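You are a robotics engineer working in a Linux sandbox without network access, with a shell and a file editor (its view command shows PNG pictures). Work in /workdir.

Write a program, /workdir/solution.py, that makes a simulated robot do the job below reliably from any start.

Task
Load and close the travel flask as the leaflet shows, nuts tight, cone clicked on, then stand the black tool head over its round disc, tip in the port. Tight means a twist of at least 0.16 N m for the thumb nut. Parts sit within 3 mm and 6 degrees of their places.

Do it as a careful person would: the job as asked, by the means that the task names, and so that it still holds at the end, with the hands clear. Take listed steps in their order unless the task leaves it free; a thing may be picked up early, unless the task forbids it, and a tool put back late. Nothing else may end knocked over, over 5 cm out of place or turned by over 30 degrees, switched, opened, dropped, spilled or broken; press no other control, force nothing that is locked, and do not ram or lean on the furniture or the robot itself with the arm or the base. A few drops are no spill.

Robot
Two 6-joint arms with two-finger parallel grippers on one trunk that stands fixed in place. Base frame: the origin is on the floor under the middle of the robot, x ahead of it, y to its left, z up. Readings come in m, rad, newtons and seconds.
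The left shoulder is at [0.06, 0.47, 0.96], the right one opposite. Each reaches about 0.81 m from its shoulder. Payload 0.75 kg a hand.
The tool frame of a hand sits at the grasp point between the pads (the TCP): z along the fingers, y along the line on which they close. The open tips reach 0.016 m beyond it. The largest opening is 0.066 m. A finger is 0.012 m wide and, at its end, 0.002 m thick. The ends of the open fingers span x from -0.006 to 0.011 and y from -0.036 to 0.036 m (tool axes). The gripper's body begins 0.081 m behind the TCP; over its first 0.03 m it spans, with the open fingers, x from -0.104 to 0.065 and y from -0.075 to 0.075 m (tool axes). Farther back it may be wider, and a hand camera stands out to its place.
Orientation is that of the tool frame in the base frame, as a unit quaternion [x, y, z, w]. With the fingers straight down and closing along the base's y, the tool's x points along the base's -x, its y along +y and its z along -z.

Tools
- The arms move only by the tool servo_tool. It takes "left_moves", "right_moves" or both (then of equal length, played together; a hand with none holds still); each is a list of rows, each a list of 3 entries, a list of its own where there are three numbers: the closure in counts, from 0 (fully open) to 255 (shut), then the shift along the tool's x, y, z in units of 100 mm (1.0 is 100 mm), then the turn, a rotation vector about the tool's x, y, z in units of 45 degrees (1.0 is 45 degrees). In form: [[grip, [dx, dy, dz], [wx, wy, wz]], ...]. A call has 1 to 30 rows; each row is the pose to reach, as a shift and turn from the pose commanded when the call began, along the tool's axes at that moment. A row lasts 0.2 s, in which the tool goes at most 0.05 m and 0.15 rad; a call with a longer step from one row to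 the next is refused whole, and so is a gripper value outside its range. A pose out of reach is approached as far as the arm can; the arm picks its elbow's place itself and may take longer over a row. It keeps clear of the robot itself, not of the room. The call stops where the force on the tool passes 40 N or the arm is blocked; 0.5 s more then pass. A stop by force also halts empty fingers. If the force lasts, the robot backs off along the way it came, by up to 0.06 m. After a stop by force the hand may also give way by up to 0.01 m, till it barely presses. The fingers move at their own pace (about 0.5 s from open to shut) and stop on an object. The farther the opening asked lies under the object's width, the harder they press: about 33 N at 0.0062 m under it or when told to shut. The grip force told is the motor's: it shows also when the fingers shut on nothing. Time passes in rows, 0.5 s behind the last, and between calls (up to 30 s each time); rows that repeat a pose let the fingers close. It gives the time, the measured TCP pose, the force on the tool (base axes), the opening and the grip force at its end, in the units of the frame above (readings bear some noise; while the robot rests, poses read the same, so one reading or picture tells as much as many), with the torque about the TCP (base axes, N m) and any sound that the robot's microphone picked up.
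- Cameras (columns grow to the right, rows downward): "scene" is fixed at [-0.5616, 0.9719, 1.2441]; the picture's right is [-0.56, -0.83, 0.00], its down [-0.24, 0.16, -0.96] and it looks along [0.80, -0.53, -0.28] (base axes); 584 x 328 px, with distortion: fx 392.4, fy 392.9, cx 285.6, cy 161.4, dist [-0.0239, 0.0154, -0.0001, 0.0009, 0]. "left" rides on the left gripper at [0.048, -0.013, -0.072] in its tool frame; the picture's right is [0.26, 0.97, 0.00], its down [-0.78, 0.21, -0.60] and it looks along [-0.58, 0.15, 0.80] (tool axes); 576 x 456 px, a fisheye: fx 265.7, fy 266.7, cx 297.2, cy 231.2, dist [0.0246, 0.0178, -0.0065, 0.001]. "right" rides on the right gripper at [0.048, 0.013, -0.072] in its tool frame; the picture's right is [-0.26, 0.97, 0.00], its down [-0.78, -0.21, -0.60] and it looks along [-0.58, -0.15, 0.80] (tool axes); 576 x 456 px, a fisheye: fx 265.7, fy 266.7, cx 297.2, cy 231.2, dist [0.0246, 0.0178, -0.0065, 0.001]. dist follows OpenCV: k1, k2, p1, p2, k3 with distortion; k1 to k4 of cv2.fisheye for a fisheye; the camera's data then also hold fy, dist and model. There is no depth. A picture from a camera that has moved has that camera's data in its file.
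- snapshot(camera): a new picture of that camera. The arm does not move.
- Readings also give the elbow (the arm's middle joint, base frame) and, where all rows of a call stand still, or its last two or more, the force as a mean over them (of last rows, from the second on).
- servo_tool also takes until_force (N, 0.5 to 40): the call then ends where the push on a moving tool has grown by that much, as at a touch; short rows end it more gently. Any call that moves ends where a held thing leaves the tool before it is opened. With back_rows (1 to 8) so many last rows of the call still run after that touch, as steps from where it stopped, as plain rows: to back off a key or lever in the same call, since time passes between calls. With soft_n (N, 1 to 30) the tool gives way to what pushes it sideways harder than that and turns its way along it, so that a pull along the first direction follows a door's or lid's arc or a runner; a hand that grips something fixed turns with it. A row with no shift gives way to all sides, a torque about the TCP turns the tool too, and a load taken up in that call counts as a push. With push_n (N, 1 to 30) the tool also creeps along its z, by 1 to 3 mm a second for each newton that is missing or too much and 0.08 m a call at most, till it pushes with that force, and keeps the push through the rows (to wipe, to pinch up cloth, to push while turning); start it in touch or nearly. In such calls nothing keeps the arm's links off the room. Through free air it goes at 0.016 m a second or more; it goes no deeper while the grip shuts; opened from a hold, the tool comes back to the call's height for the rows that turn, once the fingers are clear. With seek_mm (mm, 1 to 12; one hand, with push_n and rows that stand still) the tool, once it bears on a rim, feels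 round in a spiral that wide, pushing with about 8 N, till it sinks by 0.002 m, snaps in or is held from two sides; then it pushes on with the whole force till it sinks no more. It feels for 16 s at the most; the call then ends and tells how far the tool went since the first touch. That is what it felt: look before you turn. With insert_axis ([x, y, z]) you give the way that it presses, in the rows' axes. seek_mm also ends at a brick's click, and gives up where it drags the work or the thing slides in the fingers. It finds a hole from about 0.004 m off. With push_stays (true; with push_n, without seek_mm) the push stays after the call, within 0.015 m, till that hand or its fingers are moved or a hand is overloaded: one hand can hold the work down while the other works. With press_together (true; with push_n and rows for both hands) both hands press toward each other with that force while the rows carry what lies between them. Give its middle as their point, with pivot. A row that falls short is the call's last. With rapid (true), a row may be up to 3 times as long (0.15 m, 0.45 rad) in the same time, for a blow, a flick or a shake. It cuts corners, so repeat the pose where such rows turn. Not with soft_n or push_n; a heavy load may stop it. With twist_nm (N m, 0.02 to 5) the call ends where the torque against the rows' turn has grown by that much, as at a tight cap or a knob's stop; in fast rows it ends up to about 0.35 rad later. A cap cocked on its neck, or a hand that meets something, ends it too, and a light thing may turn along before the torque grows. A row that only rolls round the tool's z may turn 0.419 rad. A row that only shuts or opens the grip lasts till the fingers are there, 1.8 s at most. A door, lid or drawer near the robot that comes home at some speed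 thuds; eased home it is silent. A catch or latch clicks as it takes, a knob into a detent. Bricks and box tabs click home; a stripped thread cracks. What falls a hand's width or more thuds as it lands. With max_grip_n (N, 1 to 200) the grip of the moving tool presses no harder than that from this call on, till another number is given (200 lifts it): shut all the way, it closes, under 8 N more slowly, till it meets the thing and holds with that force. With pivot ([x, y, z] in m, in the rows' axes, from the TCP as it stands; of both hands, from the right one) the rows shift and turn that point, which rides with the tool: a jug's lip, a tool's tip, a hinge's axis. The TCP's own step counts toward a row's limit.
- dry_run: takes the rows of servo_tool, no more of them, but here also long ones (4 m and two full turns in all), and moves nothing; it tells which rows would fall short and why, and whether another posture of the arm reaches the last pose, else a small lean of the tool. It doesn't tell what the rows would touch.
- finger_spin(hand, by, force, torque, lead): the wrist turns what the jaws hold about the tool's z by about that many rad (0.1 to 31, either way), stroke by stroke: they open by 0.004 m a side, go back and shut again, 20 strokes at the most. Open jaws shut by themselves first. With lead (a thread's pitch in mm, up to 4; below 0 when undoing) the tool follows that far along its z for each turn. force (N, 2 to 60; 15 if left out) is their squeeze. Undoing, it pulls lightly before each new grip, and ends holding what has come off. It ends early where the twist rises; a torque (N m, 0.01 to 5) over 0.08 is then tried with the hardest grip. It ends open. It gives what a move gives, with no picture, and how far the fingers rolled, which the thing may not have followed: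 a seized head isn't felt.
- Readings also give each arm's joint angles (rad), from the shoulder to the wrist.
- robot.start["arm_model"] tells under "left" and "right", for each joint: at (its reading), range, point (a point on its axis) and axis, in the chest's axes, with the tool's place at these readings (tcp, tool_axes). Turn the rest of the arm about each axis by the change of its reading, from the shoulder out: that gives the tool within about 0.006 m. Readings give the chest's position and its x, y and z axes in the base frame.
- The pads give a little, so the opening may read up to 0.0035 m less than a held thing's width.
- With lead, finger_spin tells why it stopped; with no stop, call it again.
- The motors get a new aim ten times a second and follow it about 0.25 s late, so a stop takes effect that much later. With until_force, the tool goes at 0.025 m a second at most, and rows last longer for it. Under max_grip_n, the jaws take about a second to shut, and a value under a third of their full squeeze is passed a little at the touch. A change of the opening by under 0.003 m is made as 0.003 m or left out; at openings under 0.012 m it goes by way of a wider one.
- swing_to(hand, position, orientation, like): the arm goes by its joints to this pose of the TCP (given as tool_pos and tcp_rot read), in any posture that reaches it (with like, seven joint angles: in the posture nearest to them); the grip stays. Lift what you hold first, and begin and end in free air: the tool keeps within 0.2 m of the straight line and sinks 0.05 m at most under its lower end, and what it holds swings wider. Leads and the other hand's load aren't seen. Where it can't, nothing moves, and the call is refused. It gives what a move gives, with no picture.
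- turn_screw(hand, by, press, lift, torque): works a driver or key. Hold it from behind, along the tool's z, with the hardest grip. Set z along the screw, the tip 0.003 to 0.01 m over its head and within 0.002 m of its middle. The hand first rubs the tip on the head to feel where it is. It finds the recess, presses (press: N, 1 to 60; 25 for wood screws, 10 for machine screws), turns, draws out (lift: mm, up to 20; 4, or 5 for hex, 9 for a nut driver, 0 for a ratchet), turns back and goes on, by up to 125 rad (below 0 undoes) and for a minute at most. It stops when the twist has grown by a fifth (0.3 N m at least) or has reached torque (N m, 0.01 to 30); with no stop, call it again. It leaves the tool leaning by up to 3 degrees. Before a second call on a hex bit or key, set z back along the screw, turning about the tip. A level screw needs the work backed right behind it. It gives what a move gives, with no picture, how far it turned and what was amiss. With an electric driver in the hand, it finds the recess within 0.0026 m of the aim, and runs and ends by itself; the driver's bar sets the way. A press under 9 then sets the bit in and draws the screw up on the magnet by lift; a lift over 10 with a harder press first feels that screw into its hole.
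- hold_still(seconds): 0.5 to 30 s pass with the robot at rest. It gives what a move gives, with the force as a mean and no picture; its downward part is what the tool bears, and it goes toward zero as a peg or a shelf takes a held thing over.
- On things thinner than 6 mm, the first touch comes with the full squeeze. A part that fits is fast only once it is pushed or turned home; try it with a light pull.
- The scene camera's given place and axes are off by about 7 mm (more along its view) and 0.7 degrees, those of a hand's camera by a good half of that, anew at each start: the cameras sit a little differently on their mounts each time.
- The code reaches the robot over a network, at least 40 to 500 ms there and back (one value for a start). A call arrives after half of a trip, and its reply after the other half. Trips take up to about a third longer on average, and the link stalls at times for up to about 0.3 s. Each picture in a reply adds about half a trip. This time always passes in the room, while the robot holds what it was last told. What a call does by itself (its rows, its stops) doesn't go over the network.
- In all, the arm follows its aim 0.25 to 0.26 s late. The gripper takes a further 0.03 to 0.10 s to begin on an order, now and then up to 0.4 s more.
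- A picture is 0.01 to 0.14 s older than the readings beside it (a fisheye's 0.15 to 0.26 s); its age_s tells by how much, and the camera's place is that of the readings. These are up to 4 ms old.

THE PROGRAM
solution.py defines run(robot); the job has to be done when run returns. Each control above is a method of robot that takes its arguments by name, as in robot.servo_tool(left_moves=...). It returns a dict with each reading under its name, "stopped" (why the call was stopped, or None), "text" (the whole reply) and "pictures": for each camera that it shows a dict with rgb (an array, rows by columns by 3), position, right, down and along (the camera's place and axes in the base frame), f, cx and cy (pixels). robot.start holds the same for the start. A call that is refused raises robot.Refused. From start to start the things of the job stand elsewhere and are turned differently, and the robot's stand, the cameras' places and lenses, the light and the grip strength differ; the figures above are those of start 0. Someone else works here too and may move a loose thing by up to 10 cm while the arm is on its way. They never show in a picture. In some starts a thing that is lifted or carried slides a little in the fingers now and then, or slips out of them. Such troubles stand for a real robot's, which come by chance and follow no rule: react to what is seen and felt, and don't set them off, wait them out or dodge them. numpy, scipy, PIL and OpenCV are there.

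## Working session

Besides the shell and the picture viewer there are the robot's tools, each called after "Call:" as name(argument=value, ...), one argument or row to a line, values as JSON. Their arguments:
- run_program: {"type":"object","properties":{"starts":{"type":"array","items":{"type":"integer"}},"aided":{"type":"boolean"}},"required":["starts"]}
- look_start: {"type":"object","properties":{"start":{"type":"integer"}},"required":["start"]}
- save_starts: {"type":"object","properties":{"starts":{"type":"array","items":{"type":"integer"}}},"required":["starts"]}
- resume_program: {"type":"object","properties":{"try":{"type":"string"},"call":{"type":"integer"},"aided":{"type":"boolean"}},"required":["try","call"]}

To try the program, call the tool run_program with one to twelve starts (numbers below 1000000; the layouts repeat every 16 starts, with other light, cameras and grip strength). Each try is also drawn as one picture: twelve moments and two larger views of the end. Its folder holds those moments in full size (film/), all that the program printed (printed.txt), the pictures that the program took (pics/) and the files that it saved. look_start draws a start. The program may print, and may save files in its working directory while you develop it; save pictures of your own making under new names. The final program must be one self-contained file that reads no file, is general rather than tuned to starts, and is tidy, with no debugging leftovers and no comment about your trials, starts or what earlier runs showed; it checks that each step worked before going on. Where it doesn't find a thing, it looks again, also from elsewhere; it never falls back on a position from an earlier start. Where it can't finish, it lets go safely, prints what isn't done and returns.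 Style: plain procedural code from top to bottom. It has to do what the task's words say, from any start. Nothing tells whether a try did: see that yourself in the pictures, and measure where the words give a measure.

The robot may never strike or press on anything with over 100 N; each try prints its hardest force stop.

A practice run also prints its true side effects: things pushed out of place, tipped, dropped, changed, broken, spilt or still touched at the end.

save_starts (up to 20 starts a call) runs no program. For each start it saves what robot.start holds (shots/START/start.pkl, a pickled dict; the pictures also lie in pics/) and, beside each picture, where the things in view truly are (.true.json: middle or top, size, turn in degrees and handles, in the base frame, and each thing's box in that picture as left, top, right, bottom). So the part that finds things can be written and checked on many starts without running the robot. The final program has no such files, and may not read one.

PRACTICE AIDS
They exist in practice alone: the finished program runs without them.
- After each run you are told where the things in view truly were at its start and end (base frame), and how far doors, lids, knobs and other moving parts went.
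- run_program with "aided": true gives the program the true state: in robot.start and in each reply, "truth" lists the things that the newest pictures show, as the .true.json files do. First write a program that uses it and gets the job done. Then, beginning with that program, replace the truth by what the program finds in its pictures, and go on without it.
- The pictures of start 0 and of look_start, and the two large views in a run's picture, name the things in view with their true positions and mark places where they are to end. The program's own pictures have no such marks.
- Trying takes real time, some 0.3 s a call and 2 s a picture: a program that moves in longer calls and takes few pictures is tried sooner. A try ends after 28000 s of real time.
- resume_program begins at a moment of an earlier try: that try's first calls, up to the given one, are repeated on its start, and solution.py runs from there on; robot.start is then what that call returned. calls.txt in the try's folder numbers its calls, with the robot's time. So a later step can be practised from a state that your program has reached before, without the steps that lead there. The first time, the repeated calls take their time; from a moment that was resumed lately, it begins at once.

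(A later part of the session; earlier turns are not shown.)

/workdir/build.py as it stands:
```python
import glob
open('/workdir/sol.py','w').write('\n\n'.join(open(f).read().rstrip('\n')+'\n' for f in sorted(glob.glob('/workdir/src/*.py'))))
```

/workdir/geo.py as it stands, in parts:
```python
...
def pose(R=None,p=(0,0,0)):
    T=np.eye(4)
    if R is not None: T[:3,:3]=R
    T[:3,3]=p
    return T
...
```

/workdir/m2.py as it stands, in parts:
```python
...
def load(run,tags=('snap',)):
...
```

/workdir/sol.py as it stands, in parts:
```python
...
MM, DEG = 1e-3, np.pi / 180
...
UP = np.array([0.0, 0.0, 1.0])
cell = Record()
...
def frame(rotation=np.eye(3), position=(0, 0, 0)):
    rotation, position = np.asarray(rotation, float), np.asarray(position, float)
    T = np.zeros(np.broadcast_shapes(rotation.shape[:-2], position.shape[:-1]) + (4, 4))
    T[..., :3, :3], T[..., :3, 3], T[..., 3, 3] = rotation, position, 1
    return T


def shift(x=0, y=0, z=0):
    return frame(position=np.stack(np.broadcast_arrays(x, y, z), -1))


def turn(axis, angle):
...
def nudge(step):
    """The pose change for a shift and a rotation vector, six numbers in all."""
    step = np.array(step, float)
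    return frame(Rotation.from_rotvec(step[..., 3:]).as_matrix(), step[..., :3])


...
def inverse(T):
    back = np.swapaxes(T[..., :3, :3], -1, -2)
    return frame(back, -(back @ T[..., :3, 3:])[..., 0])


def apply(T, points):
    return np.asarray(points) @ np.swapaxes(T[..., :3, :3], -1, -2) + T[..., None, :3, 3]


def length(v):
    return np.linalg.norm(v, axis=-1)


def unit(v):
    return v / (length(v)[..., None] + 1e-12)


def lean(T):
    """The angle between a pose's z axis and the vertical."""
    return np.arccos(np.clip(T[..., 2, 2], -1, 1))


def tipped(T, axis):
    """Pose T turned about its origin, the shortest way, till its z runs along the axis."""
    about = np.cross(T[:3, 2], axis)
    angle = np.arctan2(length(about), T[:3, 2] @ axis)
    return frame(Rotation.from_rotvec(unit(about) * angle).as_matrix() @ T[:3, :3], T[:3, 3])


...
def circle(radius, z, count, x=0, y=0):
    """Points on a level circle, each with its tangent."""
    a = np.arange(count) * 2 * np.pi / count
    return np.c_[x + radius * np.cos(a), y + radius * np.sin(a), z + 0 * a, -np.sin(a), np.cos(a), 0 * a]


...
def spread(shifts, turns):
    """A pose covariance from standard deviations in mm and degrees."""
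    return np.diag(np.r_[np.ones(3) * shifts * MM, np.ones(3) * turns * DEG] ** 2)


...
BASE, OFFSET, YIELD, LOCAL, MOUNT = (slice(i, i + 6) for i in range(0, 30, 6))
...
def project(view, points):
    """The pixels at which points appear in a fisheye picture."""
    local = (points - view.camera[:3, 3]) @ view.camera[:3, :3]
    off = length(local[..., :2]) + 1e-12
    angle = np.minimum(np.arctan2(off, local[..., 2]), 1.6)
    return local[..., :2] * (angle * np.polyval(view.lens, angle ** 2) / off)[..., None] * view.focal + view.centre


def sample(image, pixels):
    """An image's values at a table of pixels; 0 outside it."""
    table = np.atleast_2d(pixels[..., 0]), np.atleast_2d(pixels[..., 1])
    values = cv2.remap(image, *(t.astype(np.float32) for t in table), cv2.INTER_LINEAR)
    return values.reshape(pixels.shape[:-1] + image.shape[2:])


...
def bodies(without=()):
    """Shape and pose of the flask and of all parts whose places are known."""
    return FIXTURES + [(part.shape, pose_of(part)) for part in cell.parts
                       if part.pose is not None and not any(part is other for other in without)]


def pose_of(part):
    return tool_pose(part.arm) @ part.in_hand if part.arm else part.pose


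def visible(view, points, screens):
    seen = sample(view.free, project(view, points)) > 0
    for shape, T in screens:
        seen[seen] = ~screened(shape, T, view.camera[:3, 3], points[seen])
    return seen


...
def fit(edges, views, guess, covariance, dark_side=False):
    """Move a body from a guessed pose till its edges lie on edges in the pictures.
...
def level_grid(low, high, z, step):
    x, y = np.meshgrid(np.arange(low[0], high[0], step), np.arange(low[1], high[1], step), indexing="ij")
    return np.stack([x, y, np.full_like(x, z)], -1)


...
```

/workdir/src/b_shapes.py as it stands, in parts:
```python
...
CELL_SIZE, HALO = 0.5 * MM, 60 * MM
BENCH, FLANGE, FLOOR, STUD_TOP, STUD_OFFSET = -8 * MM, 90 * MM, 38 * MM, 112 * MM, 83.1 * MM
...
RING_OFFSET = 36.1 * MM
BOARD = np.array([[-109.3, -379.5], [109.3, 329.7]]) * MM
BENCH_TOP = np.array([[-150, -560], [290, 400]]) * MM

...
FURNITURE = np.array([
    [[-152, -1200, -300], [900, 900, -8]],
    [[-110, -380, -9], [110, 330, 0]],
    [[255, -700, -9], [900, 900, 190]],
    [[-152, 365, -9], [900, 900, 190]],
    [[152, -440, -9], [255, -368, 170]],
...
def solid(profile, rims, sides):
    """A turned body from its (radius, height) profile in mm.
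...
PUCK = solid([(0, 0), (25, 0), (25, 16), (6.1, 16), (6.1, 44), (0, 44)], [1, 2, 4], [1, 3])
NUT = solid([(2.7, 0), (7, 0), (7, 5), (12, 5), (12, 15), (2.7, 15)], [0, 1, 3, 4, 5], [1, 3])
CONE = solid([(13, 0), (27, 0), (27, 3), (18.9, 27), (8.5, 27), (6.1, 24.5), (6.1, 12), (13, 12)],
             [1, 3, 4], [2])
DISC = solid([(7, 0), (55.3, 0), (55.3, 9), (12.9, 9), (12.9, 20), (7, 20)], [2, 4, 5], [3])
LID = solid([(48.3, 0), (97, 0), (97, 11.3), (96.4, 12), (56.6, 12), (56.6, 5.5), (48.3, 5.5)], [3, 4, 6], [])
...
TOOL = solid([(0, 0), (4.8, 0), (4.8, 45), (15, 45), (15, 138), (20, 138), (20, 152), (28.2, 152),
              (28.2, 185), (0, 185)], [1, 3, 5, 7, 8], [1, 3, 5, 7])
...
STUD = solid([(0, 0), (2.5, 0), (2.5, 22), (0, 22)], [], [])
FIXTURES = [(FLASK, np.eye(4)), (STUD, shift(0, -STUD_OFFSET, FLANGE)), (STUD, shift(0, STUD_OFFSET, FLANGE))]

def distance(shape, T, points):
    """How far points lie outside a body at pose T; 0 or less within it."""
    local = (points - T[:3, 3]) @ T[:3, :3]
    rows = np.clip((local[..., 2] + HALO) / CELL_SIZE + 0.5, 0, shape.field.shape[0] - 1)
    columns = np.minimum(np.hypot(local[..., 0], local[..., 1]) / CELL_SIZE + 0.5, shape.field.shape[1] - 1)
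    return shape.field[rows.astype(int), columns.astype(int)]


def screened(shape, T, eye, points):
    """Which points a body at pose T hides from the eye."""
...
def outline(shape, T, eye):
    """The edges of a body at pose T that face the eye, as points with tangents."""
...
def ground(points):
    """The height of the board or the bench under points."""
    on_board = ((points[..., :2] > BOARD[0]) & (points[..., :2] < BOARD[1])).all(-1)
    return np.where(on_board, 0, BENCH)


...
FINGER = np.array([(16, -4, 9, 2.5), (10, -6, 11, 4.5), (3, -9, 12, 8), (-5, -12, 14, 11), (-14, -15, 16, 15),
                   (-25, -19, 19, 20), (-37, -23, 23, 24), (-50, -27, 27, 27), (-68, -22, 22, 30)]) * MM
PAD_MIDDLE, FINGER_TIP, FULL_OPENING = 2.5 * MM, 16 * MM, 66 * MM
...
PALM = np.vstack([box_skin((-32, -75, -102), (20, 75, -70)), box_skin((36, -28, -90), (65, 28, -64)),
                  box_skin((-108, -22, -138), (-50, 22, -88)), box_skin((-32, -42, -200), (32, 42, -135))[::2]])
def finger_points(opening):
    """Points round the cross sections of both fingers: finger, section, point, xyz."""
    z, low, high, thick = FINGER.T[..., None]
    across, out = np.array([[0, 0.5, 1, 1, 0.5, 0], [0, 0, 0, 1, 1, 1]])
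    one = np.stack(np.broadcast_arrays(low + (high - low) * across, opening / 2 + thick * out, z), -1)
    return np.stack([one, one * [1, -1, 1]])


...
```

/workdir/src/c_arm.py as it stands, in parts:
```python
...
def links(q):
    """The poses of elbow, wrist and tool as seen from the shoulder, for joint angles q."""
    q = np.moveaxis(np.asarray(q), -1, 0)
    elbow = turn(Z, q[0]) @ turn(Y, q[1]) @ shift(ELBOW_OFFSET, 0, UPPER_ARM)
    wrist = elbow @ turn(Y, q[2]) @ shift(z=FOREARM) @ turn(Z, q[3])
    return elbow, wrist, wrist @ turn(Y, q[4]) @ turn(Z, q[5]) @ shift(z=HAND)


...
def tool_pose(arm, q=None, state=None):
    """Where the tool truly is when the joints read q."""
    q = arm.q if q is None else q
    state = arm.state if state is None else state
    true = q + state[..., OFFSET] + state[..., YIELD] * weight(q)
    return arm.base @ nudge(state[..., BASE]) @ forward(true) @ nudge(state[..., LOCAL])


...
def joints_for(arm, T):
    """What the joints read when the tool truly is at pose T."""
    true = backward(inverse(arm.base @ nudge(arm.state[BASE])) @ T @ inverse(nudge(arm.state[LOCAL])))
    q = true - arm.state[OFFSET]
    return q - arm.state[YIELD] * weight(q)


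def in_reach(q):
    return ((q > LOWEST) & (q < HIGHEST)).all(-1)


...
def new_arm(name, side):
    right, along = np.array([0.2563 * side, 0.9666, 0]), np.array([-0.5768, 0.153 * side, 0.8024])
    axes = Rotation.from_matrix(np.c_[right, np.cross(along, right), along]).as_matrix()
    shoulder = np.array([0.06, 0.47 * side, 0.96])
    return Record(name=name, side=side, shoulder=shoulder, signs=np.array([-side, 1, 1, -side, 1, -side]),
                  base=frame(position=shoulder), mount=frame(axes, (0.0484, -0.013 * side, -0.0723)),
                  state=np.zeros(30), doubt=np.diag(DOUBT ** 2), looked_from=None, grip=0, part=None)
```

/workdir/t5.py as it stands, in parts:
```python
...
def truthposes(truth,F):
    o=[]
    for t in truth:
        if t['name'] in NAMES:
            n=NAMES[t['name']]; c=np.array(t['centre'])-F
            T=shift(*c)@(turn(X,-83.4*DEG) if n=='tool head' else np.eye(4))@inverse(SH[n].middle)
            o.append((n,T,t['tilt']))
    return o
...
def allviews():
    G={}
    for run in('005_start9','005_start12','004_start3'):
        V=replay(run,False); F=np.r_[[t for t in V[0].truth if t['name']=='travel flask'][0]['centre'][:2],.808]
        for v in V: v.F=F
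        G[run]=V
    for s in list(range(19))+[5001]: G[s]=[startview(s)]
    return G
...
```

```bash
cd /workdir && export OMP_NUM_THREADS=1 && cat > src/e_parts.py <<'E'
# ---------------------------------------------------------------- finding the parts

HUES = {"teal": (186, 22, 0.3), "purple": (266, 22, 0.25), "orange": (23, 16, 0.4), "brass": (42, 14, 0.25)}


def ramp(value, low, high):
    return np.clip((value - low) / (high - low), 0, 1)


def balance_colours(view):
    """Keep hue, saturation and brightness of a picture, judged against the grey-blue of the board."""
    points = level_grid(BOARD[0] + 8 * MM, BOARD[1] - 8 * MM, 0, 15 * MM).reshape(-1, 3)
    points = points[visible(view, points, bodies())]
    if len(points) > 25:
        view.arm.board_colour = np.median(sample(view.rgb, project(view, points)), 0)
    balanced = cv2.GaussianBlur(view.rgb, (3, 3), 0) * [0.84, 0.91, 1.0] / view.arm.board_colour
    view.hsv = cv2.cvtColor(balanced.astype(np.float32), cv2.COLOR_RGB2HSV)
    view.glare = view.rgb.min(2) > 245


def likeness(view, colour):
    """How much each pixel looks like a part's colour."""
    hue, saturation, value = cv2.split(view.hsv)
    white = np.maximum(ramp(value, 1.03, 1.2), view.glare) * ramp(saturation, 0.32, 0.22)
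    if colour == "white":
        return white
    if colour == "black":
        return ramp(value, 0.72, 0.58) * ramp(saturation, 0.33, 0.22)
    middle, width, least = HUES[colour]
    tinted = ramp(abs(hue - middle), 1.3 * width, 0.7 * width) * ramp(saturation, 0.6 * least, least)
    return np.maximum(tinted, 0.7 * white) if colour == "brass" else tinted


def silhouette(view, shape, T):
    mask = np.zeros_like(view.free)
    rims = [project(view, apply(T, circle(r, z, 32)[:, :3])) for r, z in shape.profile]
    for a, b, (_, rise) in zip(rims, rims[1:], np.diff(shape.profile, axis=0)):
        if rise > 0:
            cv2.fillConvexPoly(mask, cv2.convexHull(np.round(np.r_[a, b] * 16).astype(np.int32)), 1, shift=4)
    return mask


def prospect(view, part):
    """A view readied for one part: where its colour shows, and which pixels other things take up."""
    others = bodies([part])
    free = view.free.copy()
    for shape, T in others[len(FIXTURES):] + others[:1]:
        if part.pose is None or not screened(shape, T, pose_of(part)[:3, 3] * 2 - view.camera[:3, 3],
                                             view.camera[None, :3, 3]).any():
            free &= 1 - silhouette(view, shape, T)
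    return Record(**vars(view), like=likeness(view, part.colour), open=free, others=others)


def colour_match(view, shape, T):
    """The share of the part's colour within its silhouette, less that just outside, and the pixels seen."""
    inside = silhouette(view, shape, T)
    reach = 2 * int(4 * MM * view.focal[0] / length((T @ shape.middle)[:3, 3] - view.camera[:3, 3])) + 3
    around = (cv2.dilate(inside, np.ones((reach, reach), np.uint8)) - inside) & view.open
    inside &= view.free
    return cv2.mean(view.like, inside)[0] - cv2.mean(view.like, around)[0], inside.sum()


def fit_part(part, views, guess, shifts, turns):
    """Fit a part to pictures from a guess that is good to so many mm and degrees, and rate the fit."""
    shape, back = part.shape, inverse(part.shape.middle)

    def edges(T, view):
        curve = outline(shape, T @ back, view.camera[:3, 3])
        return curve[visible(view, curve[:, :3], view.others)]

    found = fit(edges, views, guess @ shape.middle, spread(shifts, np.ones(3) * turns * [1, 1, 0.01 + (shape is LID)]))
    found.pose = found.pose @ back
    matches, areas = np.array([colour_match(view, shape, found.pose) for view in views]).T
    found.colour = matches @ areas / (areas.sum() + 1)
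    found.score = found.support + found.colour
    return found


def hover_gap(part, T):
    """How far a part at pose T floats over whatever is under it."""
    skin = apply(T, part.shape.skin)
    return min([(skin[:, 2] - ground(skin)).min()] + [distance(*body, skin).min() for body in bodies([part])])


def postures(part):
    """The ways in which a part may lie, each a turn of its upright pose, with their odds."""
    for tilt, headings, odds in part.shape.postures:
        for heading in np.arange(headings) * 2 * np.pi / headings:
            yield turn(Z, heading) @ turn(Y, tilt * DEG) @ turn(Z, -heading), odds


def resting(shape, posture, point):
    """The pose of a body that rests in a posture with its middle over a point."""
    T = shift(point[0], point[1]) @ posture @ inverse(shape.middle)
    skin = apply(T, shape.skin)
    return shift(z=(ground(skin) - skin[:, 2]).max()) @ T


def guesses(part, views, low, high):
    """Poses, best first, at which a part's footprint covers a patch of its colour."""
    step, shape = 2 * MM, part.shape
    grid = level_grid(low, high, min(0.7 * shape.height, 16 * MM), step)
    pixels = [project(view, grid) for view in views]
    weights = [sample(view.open, at) / length(grid - view.camera[:3, 3]) ** 4 for view, at in zip(views, pixels)]
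    colour = sum(sample(view.like, at) * w for view, at, w in zip(views, pixels, weights)) / (sum(weights) + 1)
    half = int(1.5 * shape.size / step) + 2
    column = level_grid([-half * step] * 2, [(half + 0.5) * step] * 2, 0, step)
    found = []
    for posture, odds in postures(part):
        T = posture @ inverse(shape.middle)
        inside = np.any([distance(shape, T, column + z * UP) <= 0 for z in (-12 * MM, -4 * MM, 0, 4 * MM)], 0)
        around = cv2.dilate(inside.astype(np.uint8), np.ones((11, 11), np.uint8)) > cv2.dilate(
            inside.astype(np.uint8), np.ones((3, 3), np.uint8))
        response = cv2.filter2D(colour, -1, inside / inside.sum() - 0.8 * around / around.sum(),
                                borderType=cv2.BORDER_CONSTANT)
        for _ in range(3):
            at = np.unravel_index(response.argmax(), response.shape)
            if response[at] > 0.12:
                found.append((response[at] * odds, resting(shape, posture, grid[at]), odds))
            response[length(grid - grid[at]) < 1.3 * shape.radius] = 0
    return [guess[1:] for guess in sorted(found, key=lambda guess: -guess[0])]


def best_views(views, shape, T, count):
    """The views that show most of a body, and nearest."""
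    skin = apply(T, shape.skin[::3])
    worth = np.array([visible(view, skin, view.others).mean() ** 2 / length(skin.mean(0) - view.camera[:3, 3])
                      for view in views])
    return [views[i] for i in np.argsort(-worth)[:count] if worth[i] >= 0.4 * worth.max()]


def detect(part, views, low=BENCH_TOP[0], high=BENCH_TOP[1]):
    """Search pictures for a loose part within a rectangle; the best fit, or None."""
    views, best = [prospect(view, part) for view in views], None
    for guess, odds in guesses(part, views, low, high)[:part.shape.tries]:
        found = fit_part(part, best_views(views, part.shape, guess, 3), guess, 5, part.shape.wobble)
        found.score -= 0.1 * ramp(abs(hover_gap(part, found.pose)), 2 * MM, 12 * MM) * 3 + 0.15 * (1 - odds)
        if best is None or found.score > best.score:
            best = found
    return best
E
python3 - <<'E'
s=open('src/b_shapes.py').read()
s=s.replace("FIXTURES = [","""
# How a loose part may lie: lean in degrees, in how many directions, and the odds of it.
PUCK.postures = [(0, 1, 1), (18, 6, 0.85), (90, 10, 0.5), (122, 10, 0.5)]
NUT.postures = [(0, 1, 1), (45, 8, 0.7), (90, 8, 0.7), (180, 1, 0.6), (135, 8, 0.4)]
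CONE.postures = [(0, 1, 1), (16, 6, 0.7), (180, 1, 0.5), (108, 10, 0.4)]
DISC.postures = LID.postures = [(0, 1, 1)]
TOOL.postures = [(83, 48, 1)]
for shape_, tries_, wobble_ in ((PUCK, 12, 8), (NUT, 40, 12), (CONE, 14, 7), (DISC, 3, 3), (LID, 3, 2), (TOOL, 10, 3)):
    shape_.tries, shape_.wobble = tries_, wobble_
FIXTURES = [""")
open('src/b_shapes.py','w').write(s)
s=open('src/c_arm.py').read()
s=s.replace("looked_from=None, grip=0, part=None)","looked_from=None, grip=0, part=None,\n                  board_colour=np.array([150, 160, 175]))")
open('src/c_arm.py','w').write(s)
E
cat > t6.py <<'E'
from t5 import *
def mkparts():
    cell.parts=[Record(name=n,shape=s,colour=c,pose=None,arm=None) for n,s,c in(('lid',LID,'white'),('disc',DISC,'white'),('teal puck',PUCK,'teal'),('purple puck',PUCK,'purple'),('orange puck',PUCK,'orange'),('cone',CONE,'black'),('tool head',TOOL,'black'),('nut',NUT,'brass'),('nut',NUT,'brass'))]
def trial(W,tag):
    mkparts(); P=truthposes(W[-1].truth,W[0].F); o=[]
    for v in W: balance_colours(v)
    for p in cell.parts:
        t=time.time(); f=detect(p,W)
        if f is None: o.append(f'{p.name[:4]} none'); continue
        c=(f.pose@p.shape.middle)[:3,3]; c0=[((T@p.shape.middle)[:3,3],tl) for n,T,tl in P if n==p.name]
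        if not c0: continue
        c0,tl=min(c0,key=lambda a:length(a[0]-c)); e=length(c-c0)*1e3
        o.append(f'{p.name[:4]} {f.support*100:.0f}+{f.colour*100:.0f} {e:.0f}mm {lean(f.pose)/DEG:.0f}/{tl}'+(' BAD' if e>8 else ''))
        if e<15: p.pose=f.pose
    print(tag,' | '.join(o))
if __name__=='__main__':
    G=allviews()
    for run in('005_start9','005_start12'):
        V=G[run]
        for k in range(0,28,4):
            t=time.time(); trial([V[0],V[1+k],V[30+k//4],V[51+k],V[60+k],V[63+k]],run[4:]+f' {k}')
        print(time.time()-t)
    V=G['004_start3']; trial(V[:],'3')
    for s in range(16): trial(G[s],s)
E
python3 build.py; python3 t6.py
```

```text
start9 0 lid 70+67 0mm 1/0 | disc 84+84 1mm 0/0 | teal 64+74 2mm 0/0 | purp 67+82 2mm 1/0 | oran 66+44 2mm 0/0 | cone 49+48 292mm 32/0 BAD | tool 58+85 4mm 83/83 | nut 76+86 2mm 3/0 | nut 74+88 2mm 3/0
start9 4 lid 68+55 1mm 0/0 | disc 82+83 1mm 0/0 | teal 69+74 3mm 0/0 | purp 71+81 2mm 2/0 | oran 72+64 3mm 1/0 | cone 43+45 288mm 28/0 BAD | tool 63+76 4mm 82/83 | nut 78+85 3mm 2/0 | nut 76+85 3mm 3/0
start9 8 lid 72+45 1mm 0/0 | disc 82+84 1mm 0/0 | teal 66+72 3mm 2/0 | purp 70+79 2mm 1/0 | oran 66+70 2mm 1/0 | cone 40+36 293mm 21/0 BAD | tool 64+85 5mm 82/83 | nut 79+83 2mm 1/0 | nut 72+81 3mm 0/0
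start9 12 lid 71+53 2mm 0/0 | disc 84+84 1mm 0/0 | teal 62+75 2mm 1/0 | purp 70+81 3mm 1/0 | oran 64+47 2mm 2/0 | cone 42+46 289mm 33/0 BAD | tool 60+78 4mm 83/83 | nut 77+81 2mm 3/0 | nut 77+80 3mm 2/0
start9 16 lid 73+52 1mm 0/0 | disc 83+82 1mm 0/0 | teal 66+75 3mm 0/0 | purp 75+82 2mm 2/0 | oran 69+60 3mm 1/0 | cone 48+45 288mm 32/0 BAD | tool 63+76 4mm 83/83 | nut 77+86 3mm 2/0 | nut 73+88 2mm 2/0
start9 20 lid 73+53 1mm 0/0 | disc 80+86 1mm 0/0 | teal 65+76 3mm 0/0 | purp 73+79 2mm 1/0 | oran 70+73 3mm 0/0 | cone 39+42 293mm 24/0 BAD | tool 38+44 50mm 85/83 BAD | nut 80+89 2mm 1/0 | nut 75+90 2mm 1/0
start9 24 lid 71+53 2mm 0/0 | disc 78+86 0mm 1/0 | teal 66+75 2mm 0/0 | purp 73+81 3mm 2/0 | oran 68+69 2mm 1/0 | cone 37+42 296mm 23/0 BAD | tool 53+73 9mm 82/83 BAD | nut 77+79 2mm 1/0 | nut 73+77 2mm 1/0
11.9961519241333
start12 0 lid 72+67 47mm 0/0 BAD | disc 67+88 1mm 1/0 | teal 70+77 2mm 2/0 | purp 67+75 1mm 3/0 | oran 70+45 1mm 2/0 | cone 37+39 307mm 23/0 BAD | tool 47+68 8mm 81/83 | nut 61+67 3mm 2/0 | nut 58+59 3mm 8/0
start12 4 lid 71+53 48mm 0/0 BAD | disc 80+89 2mm 1/0 | teal 72+77 2mm 2/0 | purp 61+78 2mm 2/0 | oran 65+40 1mm 2/0 | cone 51+48 299mm 32/0 BAD | tool 57+67 6mm 82/83 | nut 73+63 2mm 3/0 | nut 63+69 2mm 3/0
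start12 8 lid 71+56 47mm 0/0 BAD | disc 71+85 1mm 1/0 | teal 67+76 3mm 1/0 | purp 65+79 3mm 2/0 | oran 67+68 2mm 2/0 | cone 52+55 302mm 34/0 BAD | tool 49+67 7mm 82/83 | nut 75+90 3mm 2/0 | nut 73+45 2mm 5/0
start12 12 lid 68+66 49mm 0/0 BAD | disc 69+86 1mm 1/0 | teal 71+77 3mm 3/0 | purp 67+81 2mm 5/0 | oran 70+41 3mm 3/0 | cone 47+38 308mm 13/0 BAD | tool 57+78 3mm 83/83 | nut 68+72 2mm 3/0 | nut 76+52 2mm 3/0
start12 16 lid 67+69 47mm 1/0 BAD | disc 77+81 1mm 1/0 | teal 68+73 2mm 0/0 | purp 65+80 2mm 1/0 | oran 68+58 2mm 1/0 | cone 35+36 280mm 13/0 BAD | tool 60+72 5mm 83/83 | nut 75+79 1mm 2/0 | nut 68+69 4mm 3/0
start12 20 lid 73+64 48mm 0/0 BAD | disc 66+86 1mm 1/0 | teal 65+76 2mm 1/0 | purp 64+77 1mm 2/0 | oran 66+66 2mm 1/0 | cone 51+52 296mm 34/0 BAD | tool 43+66 7mm 81/83 | nut 76+67 1mm 3/0 | nut 65+53 3mm 0/0
start12 24 lid 74+64 48mm 0/0 BAD | disc 71+85 1mm 1/0 | teal 72+76 3mm 4/0 | purp 63+79 1mm 3/0 | oran 69+50 2mm 2/0 | cone 40+36 310mm 13/0 BAD | tool 48+68 7mm 82/83 | nut 70+71 1mm 2/0 | nut 65+69 3mm 7/0
11.197211742401123
3 lid 66+65 1mm 0/0 | disc 35+31 3mm 0/0 | teal 23+15 42mm 19/0 BAD | purp 55+68 1mm 13/16 | oran 38+52 49mm 5/0 BAD | cone 30+20 290mm 19/0 BAD | tool 28+37 7mm 85/83 | nut 38+29 623mm 119/46 BAD | nut 38+29 623mm 119/46 BAD
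0 lid 92+82 6mm 0/0 | disc 80+79 1mm 1/0 | teal 77+80 3mm 2/0 | purp none | oran none | cone 73+53 260mm 38/0 BAD | tool 61+57 11mm 86/83 BAD | nut 77+84 2mm 96/90 | nut 60+27 666mm 105/90 BAD
1 lid 64+66 5mm 1/0 | disc 21+22 180mm 6/0 BAD | teal 76+75 4mm 20/21 | purp 60+83 9mm 17/15 BAD | oran 64+38 17mm 20/0 BAD | cone 88+52 1mm 0/0 | tool 64+86 8mm 85/83 | nut 83+43 3mm 2/0 | nut 63+37 84mm 16/0 BAD
2 lid 26+37 439mm 2/0 BAD | disc 92+78 2mm 1/0 | teal 73+72 5mm 2/0 | purp none | oran none | cone 67+38 252mm 32/0 BAD | tool 65+34 19mm 89/83 BAD | nut 69+56 9mm 69/0 BAD | nut 63+25 27mm 117/0 BAD
3 lid 75+70 4mm 1/0 | disc 18+32 124mm 1/0 BAD | teal 76+80 2mm 2/0 | purp none | oran 77+38 2mm 3/0 | cone 84+39 2mm 0/0 | tool 52+45 89mm 83/83 BAD | nut 77+89 2mm 43/46 | nut 79+62 2mm 1/0
4 lid 67+82 2mm 1/0 | disc 29+41 25mm 7/0 BAD | teal 70+75 3mm 12/14 | purp none | oran none | cone 85+60 3mm 1/0 | tool 56+43 10mm 79/83 BAD | nut 77+54 4mm 3/0 | nut 53+22 66mm 44/0 BAD
5 lid 60+67 5mm 1/0 | disc 83+73 1mm 1/0 | teal 79+77 2mm 18/18 | purp none | oran 68+70 1mm 19/19 | cone 83+49 1mm 1/0 | tool 51+76 7mm 83/83 | nut 75+67 1mm 87/90 | nut 60+30 604mm 113/90 BAD
6 lid 20+45 23mm 1/0 BAD | disc 98+85 1mm 1/0 | teal 72+59 4mm 3/0 | purp 70+83 9mm 29/18 BAD | oran 78+27 4mm 4/0 | cone 51+41 336mm 18/0 BAD | tool 45+42 23mm 85/83 BAD | nut 79+53 1mm 2/0 | nut 62+50 242mm 81/0 BAD
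7 lid none | disc 31+13 495mm 6/0 BAD | teal 68+72 4mm 4/0 | purp none | oran none | cone 69+55 257mm 34/0 BAD | tool 61+50 18mm 88/83 BAD | nut 76+43 3mm 3/0 | nut 66+28 609mm 109/0 BAD
8 lid 29+56 453mm 1/0 BAD | disc 44+57 151mm 2/0 BAD | teal 74+75 4mm 2/0 | purp none | oran none | cone 63+51 253mm 36/0 BAD | tool 69+46 16mm 87/83 BAD | nut 81+84 2mm 44/46 | nut 61+35 625mm 118/46 BAD
9 lid 73+53 1mm 0/0 | disc 18+18 137mm 5/0 BAD | teal 81+77 5mm 2/0 | purp none | oran 79+49 3mm 2/0 | cone 87+22 1mm 2/0 | tool 45+38 86mm 86/83 BAD | nut 84+66 3mm 2/0 | nut 76+61 2mm 3/0
10 lid 86+80 5mm 0/0 | disc 21+26 82mm 1/0 BAD | teal 83+67 11mm 121/0 BAD | purp 76+-0 656mm 92/18 BAD | oran none | cone 83+54 256mm 31/0 BAD | tool 62+36 17mm 89/83 BAD | nut 48+16 169mm 39/0 BAD | nut 48+16 169mm 39/0 BAD
11 lid 76+66 3mm 1/0 | disc 17+11 138mm 2/0 BAD | teal 78+74 2mm 2/0 | purp none | oran 75+71 3mm 5/0 | cone 46+48 310mm 7/0 BAD | tool 56+55 15mm 86/83 BAD | nut 76+47 2mm 3/0 | nut 64+41 137mm 103/0 BAD
12 lid 74+70 3mm 1/0 | disc 96+81 5mm 1/0 | teal 74+79 2mm 2/0 | purp none | oran 77+47 3mm 4/0 | cone 51+32 302mm 14/0 BAD | tool 68+87 6mm 84/83 | nut 78+52 3mm 4/0 | nut 57+32 605mm 106/0 BAD
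13 lid 71+61 3mm 1/0 | disc 83+75 1mm 1/0 | teal 78+78 4mm 1/0 | purp none | oran none | cone 60+49 263mm 40/0 BAD | tool 55+75 8mm 83/83 BAD | nut 77+47 3mm 2/0 | nut 75+33 3mm 17/15
14 lid 61+77 2mm 1/0 | disc 32+40 134mm 2/0 BAD | teal 58+66 10mm 18/18 BAD | purp none | oran 40+7 163mm 80/0 BAD | cone 75+49 256mm 33/0 BAD | tool 62+55 17mm 89/83 BAD | nut 71+87 2mm 44/45 | nut 48+30 584mm 114/45 BAD
15 lid none | disc 31+12 515mm 2/0 BAD | teal 75+74 5mm 7/0 | purp none | oran none | cone 76+55 287mm 34/0 BAD | tool 59+54 15mm 86/83 BAD | nut 57+26 610mm 120/0 BAD | nut 57+26 610mm 120/0 BAD
```

```bash
cd /workdir && export OMP_NUM_THREADS=1 && cat > src/f_plan.py <<'E'
# ---------------------------------------------------------------- planning

BACK_OFF, HOP_COST = 45 * MM, 1.2
ROUND = turn(Z, np.arange(24) * 15 * DEG)
MARGINS = np.r_[np.tile(np.repeat(np.interp(FINGER[:, 0], (-0.05, 0.01), (4 * MM, 0.8 * MM)), 6), 2),
                np.full(len(PALM), 4 * MM)]


def pinch(height, lowest, pitch, middle=PAD_MIDDLE):
    """The hand's pose on a turned part, gripping across its axis with the tips no lower than lowest.

    With a positive pitch the hand leans so that its camera is raised.
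    """
    beyond = (height - lowest - 6.5 * MM * abs(np.sin(pitch))) / max(abs(np.cos(pitch)), 0.2)
    return shift(z=height) @ turn(Y, np.pi + pitch) @ shift(-middle, 0, np.clip(beyond, 3 * MM, 11 * MM) - FINGER_TIP)


def allow_grips(shape, width, room, grips, spins=ROUND):
    """Give a shape its grips, each a pose of the hand and a cost, and the turns that leave it alike."""
    shape.width, shape.opening, shape.spins = width * MM, min(width * MM + room * MM, FULL_OPENING), spins
    shape.grips, shape.grip_costs = (np.array(column) for column in zip(*grips))


PITCHES = np.array([-52, -46, -40, -32, -24, -16, -8, 0, 8, 16, 24, 31, 37]) * DEG
allow_grips(PUCK, 12.2, 14, [(pinch(37.5 * MM, 28 * MM, p), 0) for p in PITCHES])
allow_grips(NUT, 24, 12, [(pinch(10.5 * MM, 4 * MM, p, PAD_MIDDLE * (p != 0)), 0) for p in PITCHES])
allow_grips(DISC, 25.8, 14, [(pinch(16 * MM, 10.8 * MM, p), 0) for p in PITCHES])
allow_grips(CONE, 53.5, 13, [(pinch(8 * MM, 2.5 * MM, p), 0) for p in PITCHES])
allow_grips(TOOL, 30, 14, [(pinch(z * MM, 0, side * p * DEG), ((130 - z) / 45) ** 2) for side in (-1, 1)
                           for z, p in ((106, 52), (112, 62), (116, 72), (121, 81), (124, 90), (124, 102),
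                                        (124, 114), (124, 126), (100, 102), (100, 114), (100, 126))])
allow_grips(LID, 48.7, 16, [(turn(Z, side * a * DEG) @ shift(0, side * 0 + 72.6 * MM) @ turn(Z, np.pi * (side < 0))
                             @ pinch(5 * MM, 1 * MM, p * DEG) , 0)
                            for side in (-1, 1) for a in (-32, -48) for p in (-15, 0, 15)], ROUND[::12])


def room_at(points, without=()):
    """How far points are from the furniture and from all bodies but some parts."""
    low, high = points.reshape(-1, 3).min(0) - HALO / 2, points.reshape(-1, 3).max(0) + HALO / 2
    room = np.full(points.shape[:-1], HALO / 2)
    for corner, opposite in FURNITURE:
        if (corner < high).all() and (opposite > low).all():
            room = np.minimum(room, np.maximum(corner - points, points - opposite).max(-1))
    for shape, T in bodies(without):
        middle = (T @ shape.middle)[:3, 3]
        if length(middle - np.clip(middle, low, high)) < shape.size:
            room = np.minimum(room, distance(shape, T, points))
    return room


def clearance(arm, q, opening, without=(), load=None):
    """How much room the arm has to spare in postures q; load are points of a carried thing."""
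    tool = tool_pose(arm, q)
    hand = apply(tool, np.vstack([finger_points(opening).reshape(-1, 3), PALM]))
    elbow, wrist = ((arm.base @ nudge(arm.state[BASE]) @ T)[..., None, :3, 3] for T in links(q + arm.state[OFFSET])[:2])
    forearm = wrist + (elbow - wrist) * np.linspace(0, 0.8, 9)[:, None] - 22 * MM * UP
    spare = np.minimum((room_at(hand, without) - MARGINS).min(-1), room_at(forearm, without).min(-1) - 15 * MM)
    return spare if load is None else np.minimum(spare, room_at(apply(tool, load), without).min(-1))


def posture_cost(arm, T):
    """How awkward tool poses are: leaning, with a low camera, stretched or near a joint's end."""
    q = joints_for(arm, T)
    camera_height = unit(T[..., :3, :3] @ arm.mount[:3, 3])[..., 2]
    cost = (0.8 * (np.pi - lean(T)) ** 2 + 1.5 * ramp(camera_height, 0.75, -0.25) + 0.6 * ramp(q[..., 2], 0.85, 0.55)
            + 0.4 * ramp(q[..., 4], 0.7, 0.3) + 0.08 * q[..., 3] ** 2 + 0.015 * q[..., 5] ** 2)
    return np.where(in_reach(q), cost, np.inf), q


def working_cost(arm, part, T, rise):
    """The cost of taking or leaving a part with the hand at poses T; the part moves straight up by rise."""
    cost, q = posture_cost(arm, T)
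    for away in (shift(z=rise) @ T, T @ shift(z=-BACK_OFF)):
        beside = joints_for(arm, away)
        cost[~in_reach(beside + [0, 0, 0.08, 0, 0, 0]) & ~in_reach(beside) | (abs(beside - q).max(-1) > 0.7)] = np.inf
    fine = np.isfinite(cost)
    if fine.any():
        spare = clearance(arm, q[fine], part.shape.opening, [part])
        cost[fine] += np.where(spare > 0, 0.7 * ramp(spare, 5 * MM, 0) ** 2, np.inf)
    return cost


def grip_table(part, T, rise):
    """For a part at pose T, the cost of each arm, grip and spin."""
    poses = T @ part.shape.spins @ part.shape.grips[:, None]
    return np.array([working_cost(arm, part, poses, rise) for arm in cell.arms]) + part.shape.grip_costs[:, None]


def free_spots(part):
    """Poses on the board in which a part can be put down for a new grip."""
    shape = part.shape
    if shape is TOOL:
        points = level_grid((-0.05, -0.29), (0.06, -0.15), 0, 0.045).reshape(-1, 3)
        ways = [spin @ shift(z=1) @ turn(Y, lean(part.pose)) for spin in ROUND[::3]]
        spots = [resting(shape, frame((tipped(part.pose, way[:3, 2]))[:3, :3]), p) for p in points for way in ways]
    else:
        points = level_grid(BOARD[0] + 14 * MM, (BOARD[1, 0], 0.3 if shape is LID else 0), 0, 0.015).reshape(-1, 3)
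        spots = [frame(tipped(part.pose, UP)[:3, :3], p) for p in points]
    others, rated = bodies([part]) + PEGS, []
    for T in spots:
        skin = apply(T, shape.skin)
        room = min(distance(*body, skin).min() for body in others)
        edge = min((skin[:, :2] - BOARD[0]).min(), (BOARD[1] - skin[:, :2]).min())
        if room > 7 * MM and edge > min(0, 14 * MM - 0.8 * shape.radius):
            rated.append((T, 0.6 * ramp(room, 22 * MM, 5 * MM) + 0.3 * ramp(edge, 10 * MM, -10 * MM)))
    return rated


def plan(part, goal):
    """The next hop of the cheapest way to a goal: arm, hand pose, and where the part goes."""
    take = grip_table(part, part.pose, part.rise)
    put = grip_table(part, goal.pose, goal.rise).min(-1) * goal.weight + goal.grip_costs
    ways = [(take.min(-1) + put, goal.pose)]
    if ways[0][0].min() > take.min() + put.min() + HOP_COST or not np.isfinite(ways[0][0].min()):
        spots = free_spots(part)
        tables = np.array([grip_table(part, T, 30 * MM).min(-1) + cost for T, cost in spots]).reshape((-1,) + put.shape)
        onward = np.minimum(put, (tables + (tables + put).min((1, 2), keepdims=True)).min(0, initial=np.inf) + HOP_COST)
        ways += [(take.min(-1) + table + (table + onward).min() + HOP_COST, T) for table, (T, _) in zip(tables, spots)]
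    costs, place = min(ways, key=lambda way: way[0].min())
    if not np.isfinite(costs.min()):
        return None
    side, grip = np.unravel_index(costs.argmin(), costs.shape)
    return Record(arm=cell.arms[side], grip=part.shape.spins[take[side, grip].argmin()] @ part.shape.grips[grip],
                  place=place, last=place is goal.pose, cost=costs.min())
E
python3 - <<'E'
s=open('src/b_shapes.py').read()
s=s.replace("FIXTURES = [","PEGS = [(solid([(0, 0), (2.5, 0), (2.5, 8), (0, 8)], [], []), shift(x * MM, y * MM)) for x, y in ((-48, -277), (-72, -225))]\nFIXTURES = [")
s=s.replace("[[-150, -560], [290, 400]]","[[-150, -560], [250, 350]]")
open('src/b_shapes.py','w').write(s)
E
cat > t7.py <<'E'
from t6 import *
import sys
def setup(s):
    tr=json.load(open(f'shots/{s}/pics/000_left.true.json'))['things']; F=np.r_[[t for t in tr if t['name']=='travel flask'][0]['centre'][:2],.808]
    cell.arms=[new_arm('left',1),new_arm('right',-1)]; mkparts()
    for a in cell.arms: a.base=frame(position=a.shoulder-F)
    P=truthposes(tr,F)
    for p in cell.parts:
        k=[i for i,x in enumerate(P) if x[0]==p.name]
        if not k: print('missing',p.name); continue
        n,T,tl=P.pop(k[0]); p.rise=.03
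        if tl>5 and n!='tool head':
            c=(T@p.shape.middle)[:3,3]; e=np.array([c[0]-.11,-.11-c[0],-.38-c[1]]); az=[0,np.pi,-np.pi/2][e.argmax()]
            T=shift(*c)@turn(Z,az)@turn(Y,tl*DEG)@inverse(p.shape.middle)
        p.pose=T
    return F
def goals():
    ring=lambda a:Record(pose=shift(RING_OFFSET*np.cos(a*DEG),RING_OFFSET*np.sin(a*DEG),FLOOR),rise=.06,weight=2,grip_costs=0)
    g=lambda *p,**k:Record(pose=shift(*p),**{**dict(rise=.03,weight=2,grip_costs=0),**k})
    P={p.name:p for p in cell.parts}; nuts=cell.parts[-2:]
    return [(P['teal puck'],ring(240)),(P['purple puck'],ring(120)),(P['orange puck'],ring(0)),(P['lid'],g(0,0,FLANGE)),(nuts[0],g(0,-STUD_OFFSET,.102,weight=4)),(nuts[1],g(0,STUD_OFFSET,.102,weight=4)),(P['disc'],g(0,0,.0955)),(P['cone'],g(0,0,.1045)),(P['tool head'],g(0,0,.0865,rise=.055,weight=.5))]
if __name__=='__main__':
  for s in (0,1,2,4,5,7,8,10,14):
    F=setup(s); print('layout',s,F[:2]); t=time.time()
    for p,g in goals():
        if p.pose is None: continue
        o=p.name[:4]
        for k in range(4):
            h=plan(p,g)
            if h is None: o+=' NOPLAN'; break
            T=p.pose@h.grip; pitch=np.arctan2(h.grip[2,0],-h.grip[2,2])/DEG
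            o+=f' {h.arm.name[0]}{pitch:.0f}({h.cost:.1f})'+('' if h.last else '>%.0f,%.0f'%tuple((h.place@p.shape.middle)[:2,3]*1e3)); p.pose=h.place
            if h.last: break
        p.pose=g.pose; print(o,end=' |')
    print(round(time.time()-t))
E
python3 build.py; python3 t7.py
```

```text
layout 0 [0.41 0.18]
teal l31(1.1) |purp r31(2.6)>-80,-321 l31(0.8) |oran l37(1.6) |lid l-0(0.6) |nut l-24(3.5) |nut r-0(2.3)>-35,-230 l16(0.8) |disc l24(0.5) |cone l-0(1.0) |tool l62(2.1) |26
layout 1 [0.41 0.08]
teal r-16(1.1) |purp r31(0.9) |oran r31(1.1) |lid l-0(0.6) |nut r16(1.2) |nut r-8(2.4)>-95,-95 l-8(0.7) |disc r31(1.0) |cone l24(1.8) |tool r81(2.0) |11
layout 2 [0.52 0.08]
teal r-8(3.4)>-80,-95 l24(1.0) |purp r-8(4.3)>-80,-95 l24(1.9) |oran r-8(3.4)>-80,-95 l24(1.0) |lid l-0(0.7) |nut r31(2.2) |nut r-8(3.6)>-95,-95 l31(1.9) |disc r-46(4.4) |cone l31(2.6) |tool NOPLAN |33
layout 4 [0.47 0.13]
teal r16(2.8)>-80,-81 l16(0.3) |purp r16(2.8)>-80,-80 l16(0.2) |oran r16(2.8)>-80,-80 l16(0.3) |lid l-0(0.6) |nut r31(2.1) |nut r-8(3.0)>-95,-200 l16(0.9) |disc r16(2.7)>10,-215 l37(1.3) |cone l8(1.2) |tool r126(5.0)>-5,-200 r72(1.1) |24
layout 5 [0.41 0.18]
teal l8(0.2) |purp r-0(2.4)>-35,-230 l16(0.3) |oran r8(2.4)>-80,-321 l31(0.9) |lid l-0(0.6) |nut l-16(3.3) |nut l24(1.5) |disc l24(0.5) |cone l-0(1.0) |tool l62(2.1) |16
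layout 7 [0.47 0.08]
teal r-8(3.0)>-80,-95 l24(0.6) |purp r37(1.9) |oran r37(1.6) |lid l-0(0.7) |nut r24(1.6) |nut r-8(2.5)>-95,-95 l-8(0.8) |disc r37(1.3) |cone l24(2.0) |tool r114(3.2)>-5,-245 r72(1.0) |24
layout 8 [0.47 0.18]
teal r-0(2.6)>-80,-320 l37(1.2) |purp r24(2.8)>-80,-95 l8(0.1) |oran r24(2.6)>-80,-96 l8(0.1) |lid l-0(0.6) |nut l-8(1.1) |nut r-8(2.6)>-35,-230 l16(1.1) |disc l31(1.1) |cone l-0(1.0) |tool NOPLAN |18
layout 10 [0.52 0.08]
teal r-8(3.4)>-80,-95 l24(1.0) |purp r-52(7.2)>-80,-95 l24(1.9) |oran r-8(3.4)>-80,-95 l24(1.0) |lid l-0(0.7) |nut r31(2.2) |nut r-8(3.7)>-95,-95 l31(1.9) |disc r-46(4.4) |cone l31(2.6) |tool NOPLAN |33
layout 14 [0.47 0.18]
teal r24(2.6)>-5,-156 l8(0.3) |purp r-0(2.6)>-80,-320 l31(1.2) |oran r-0(2.6)>-80,-320 l37(1.3) |lid l-0(0.6) |nut l-8(1.0) |nut l16(1.3) |disc l31(1.1) |cone l-0(1.0) |tool NOPLAN |14
```

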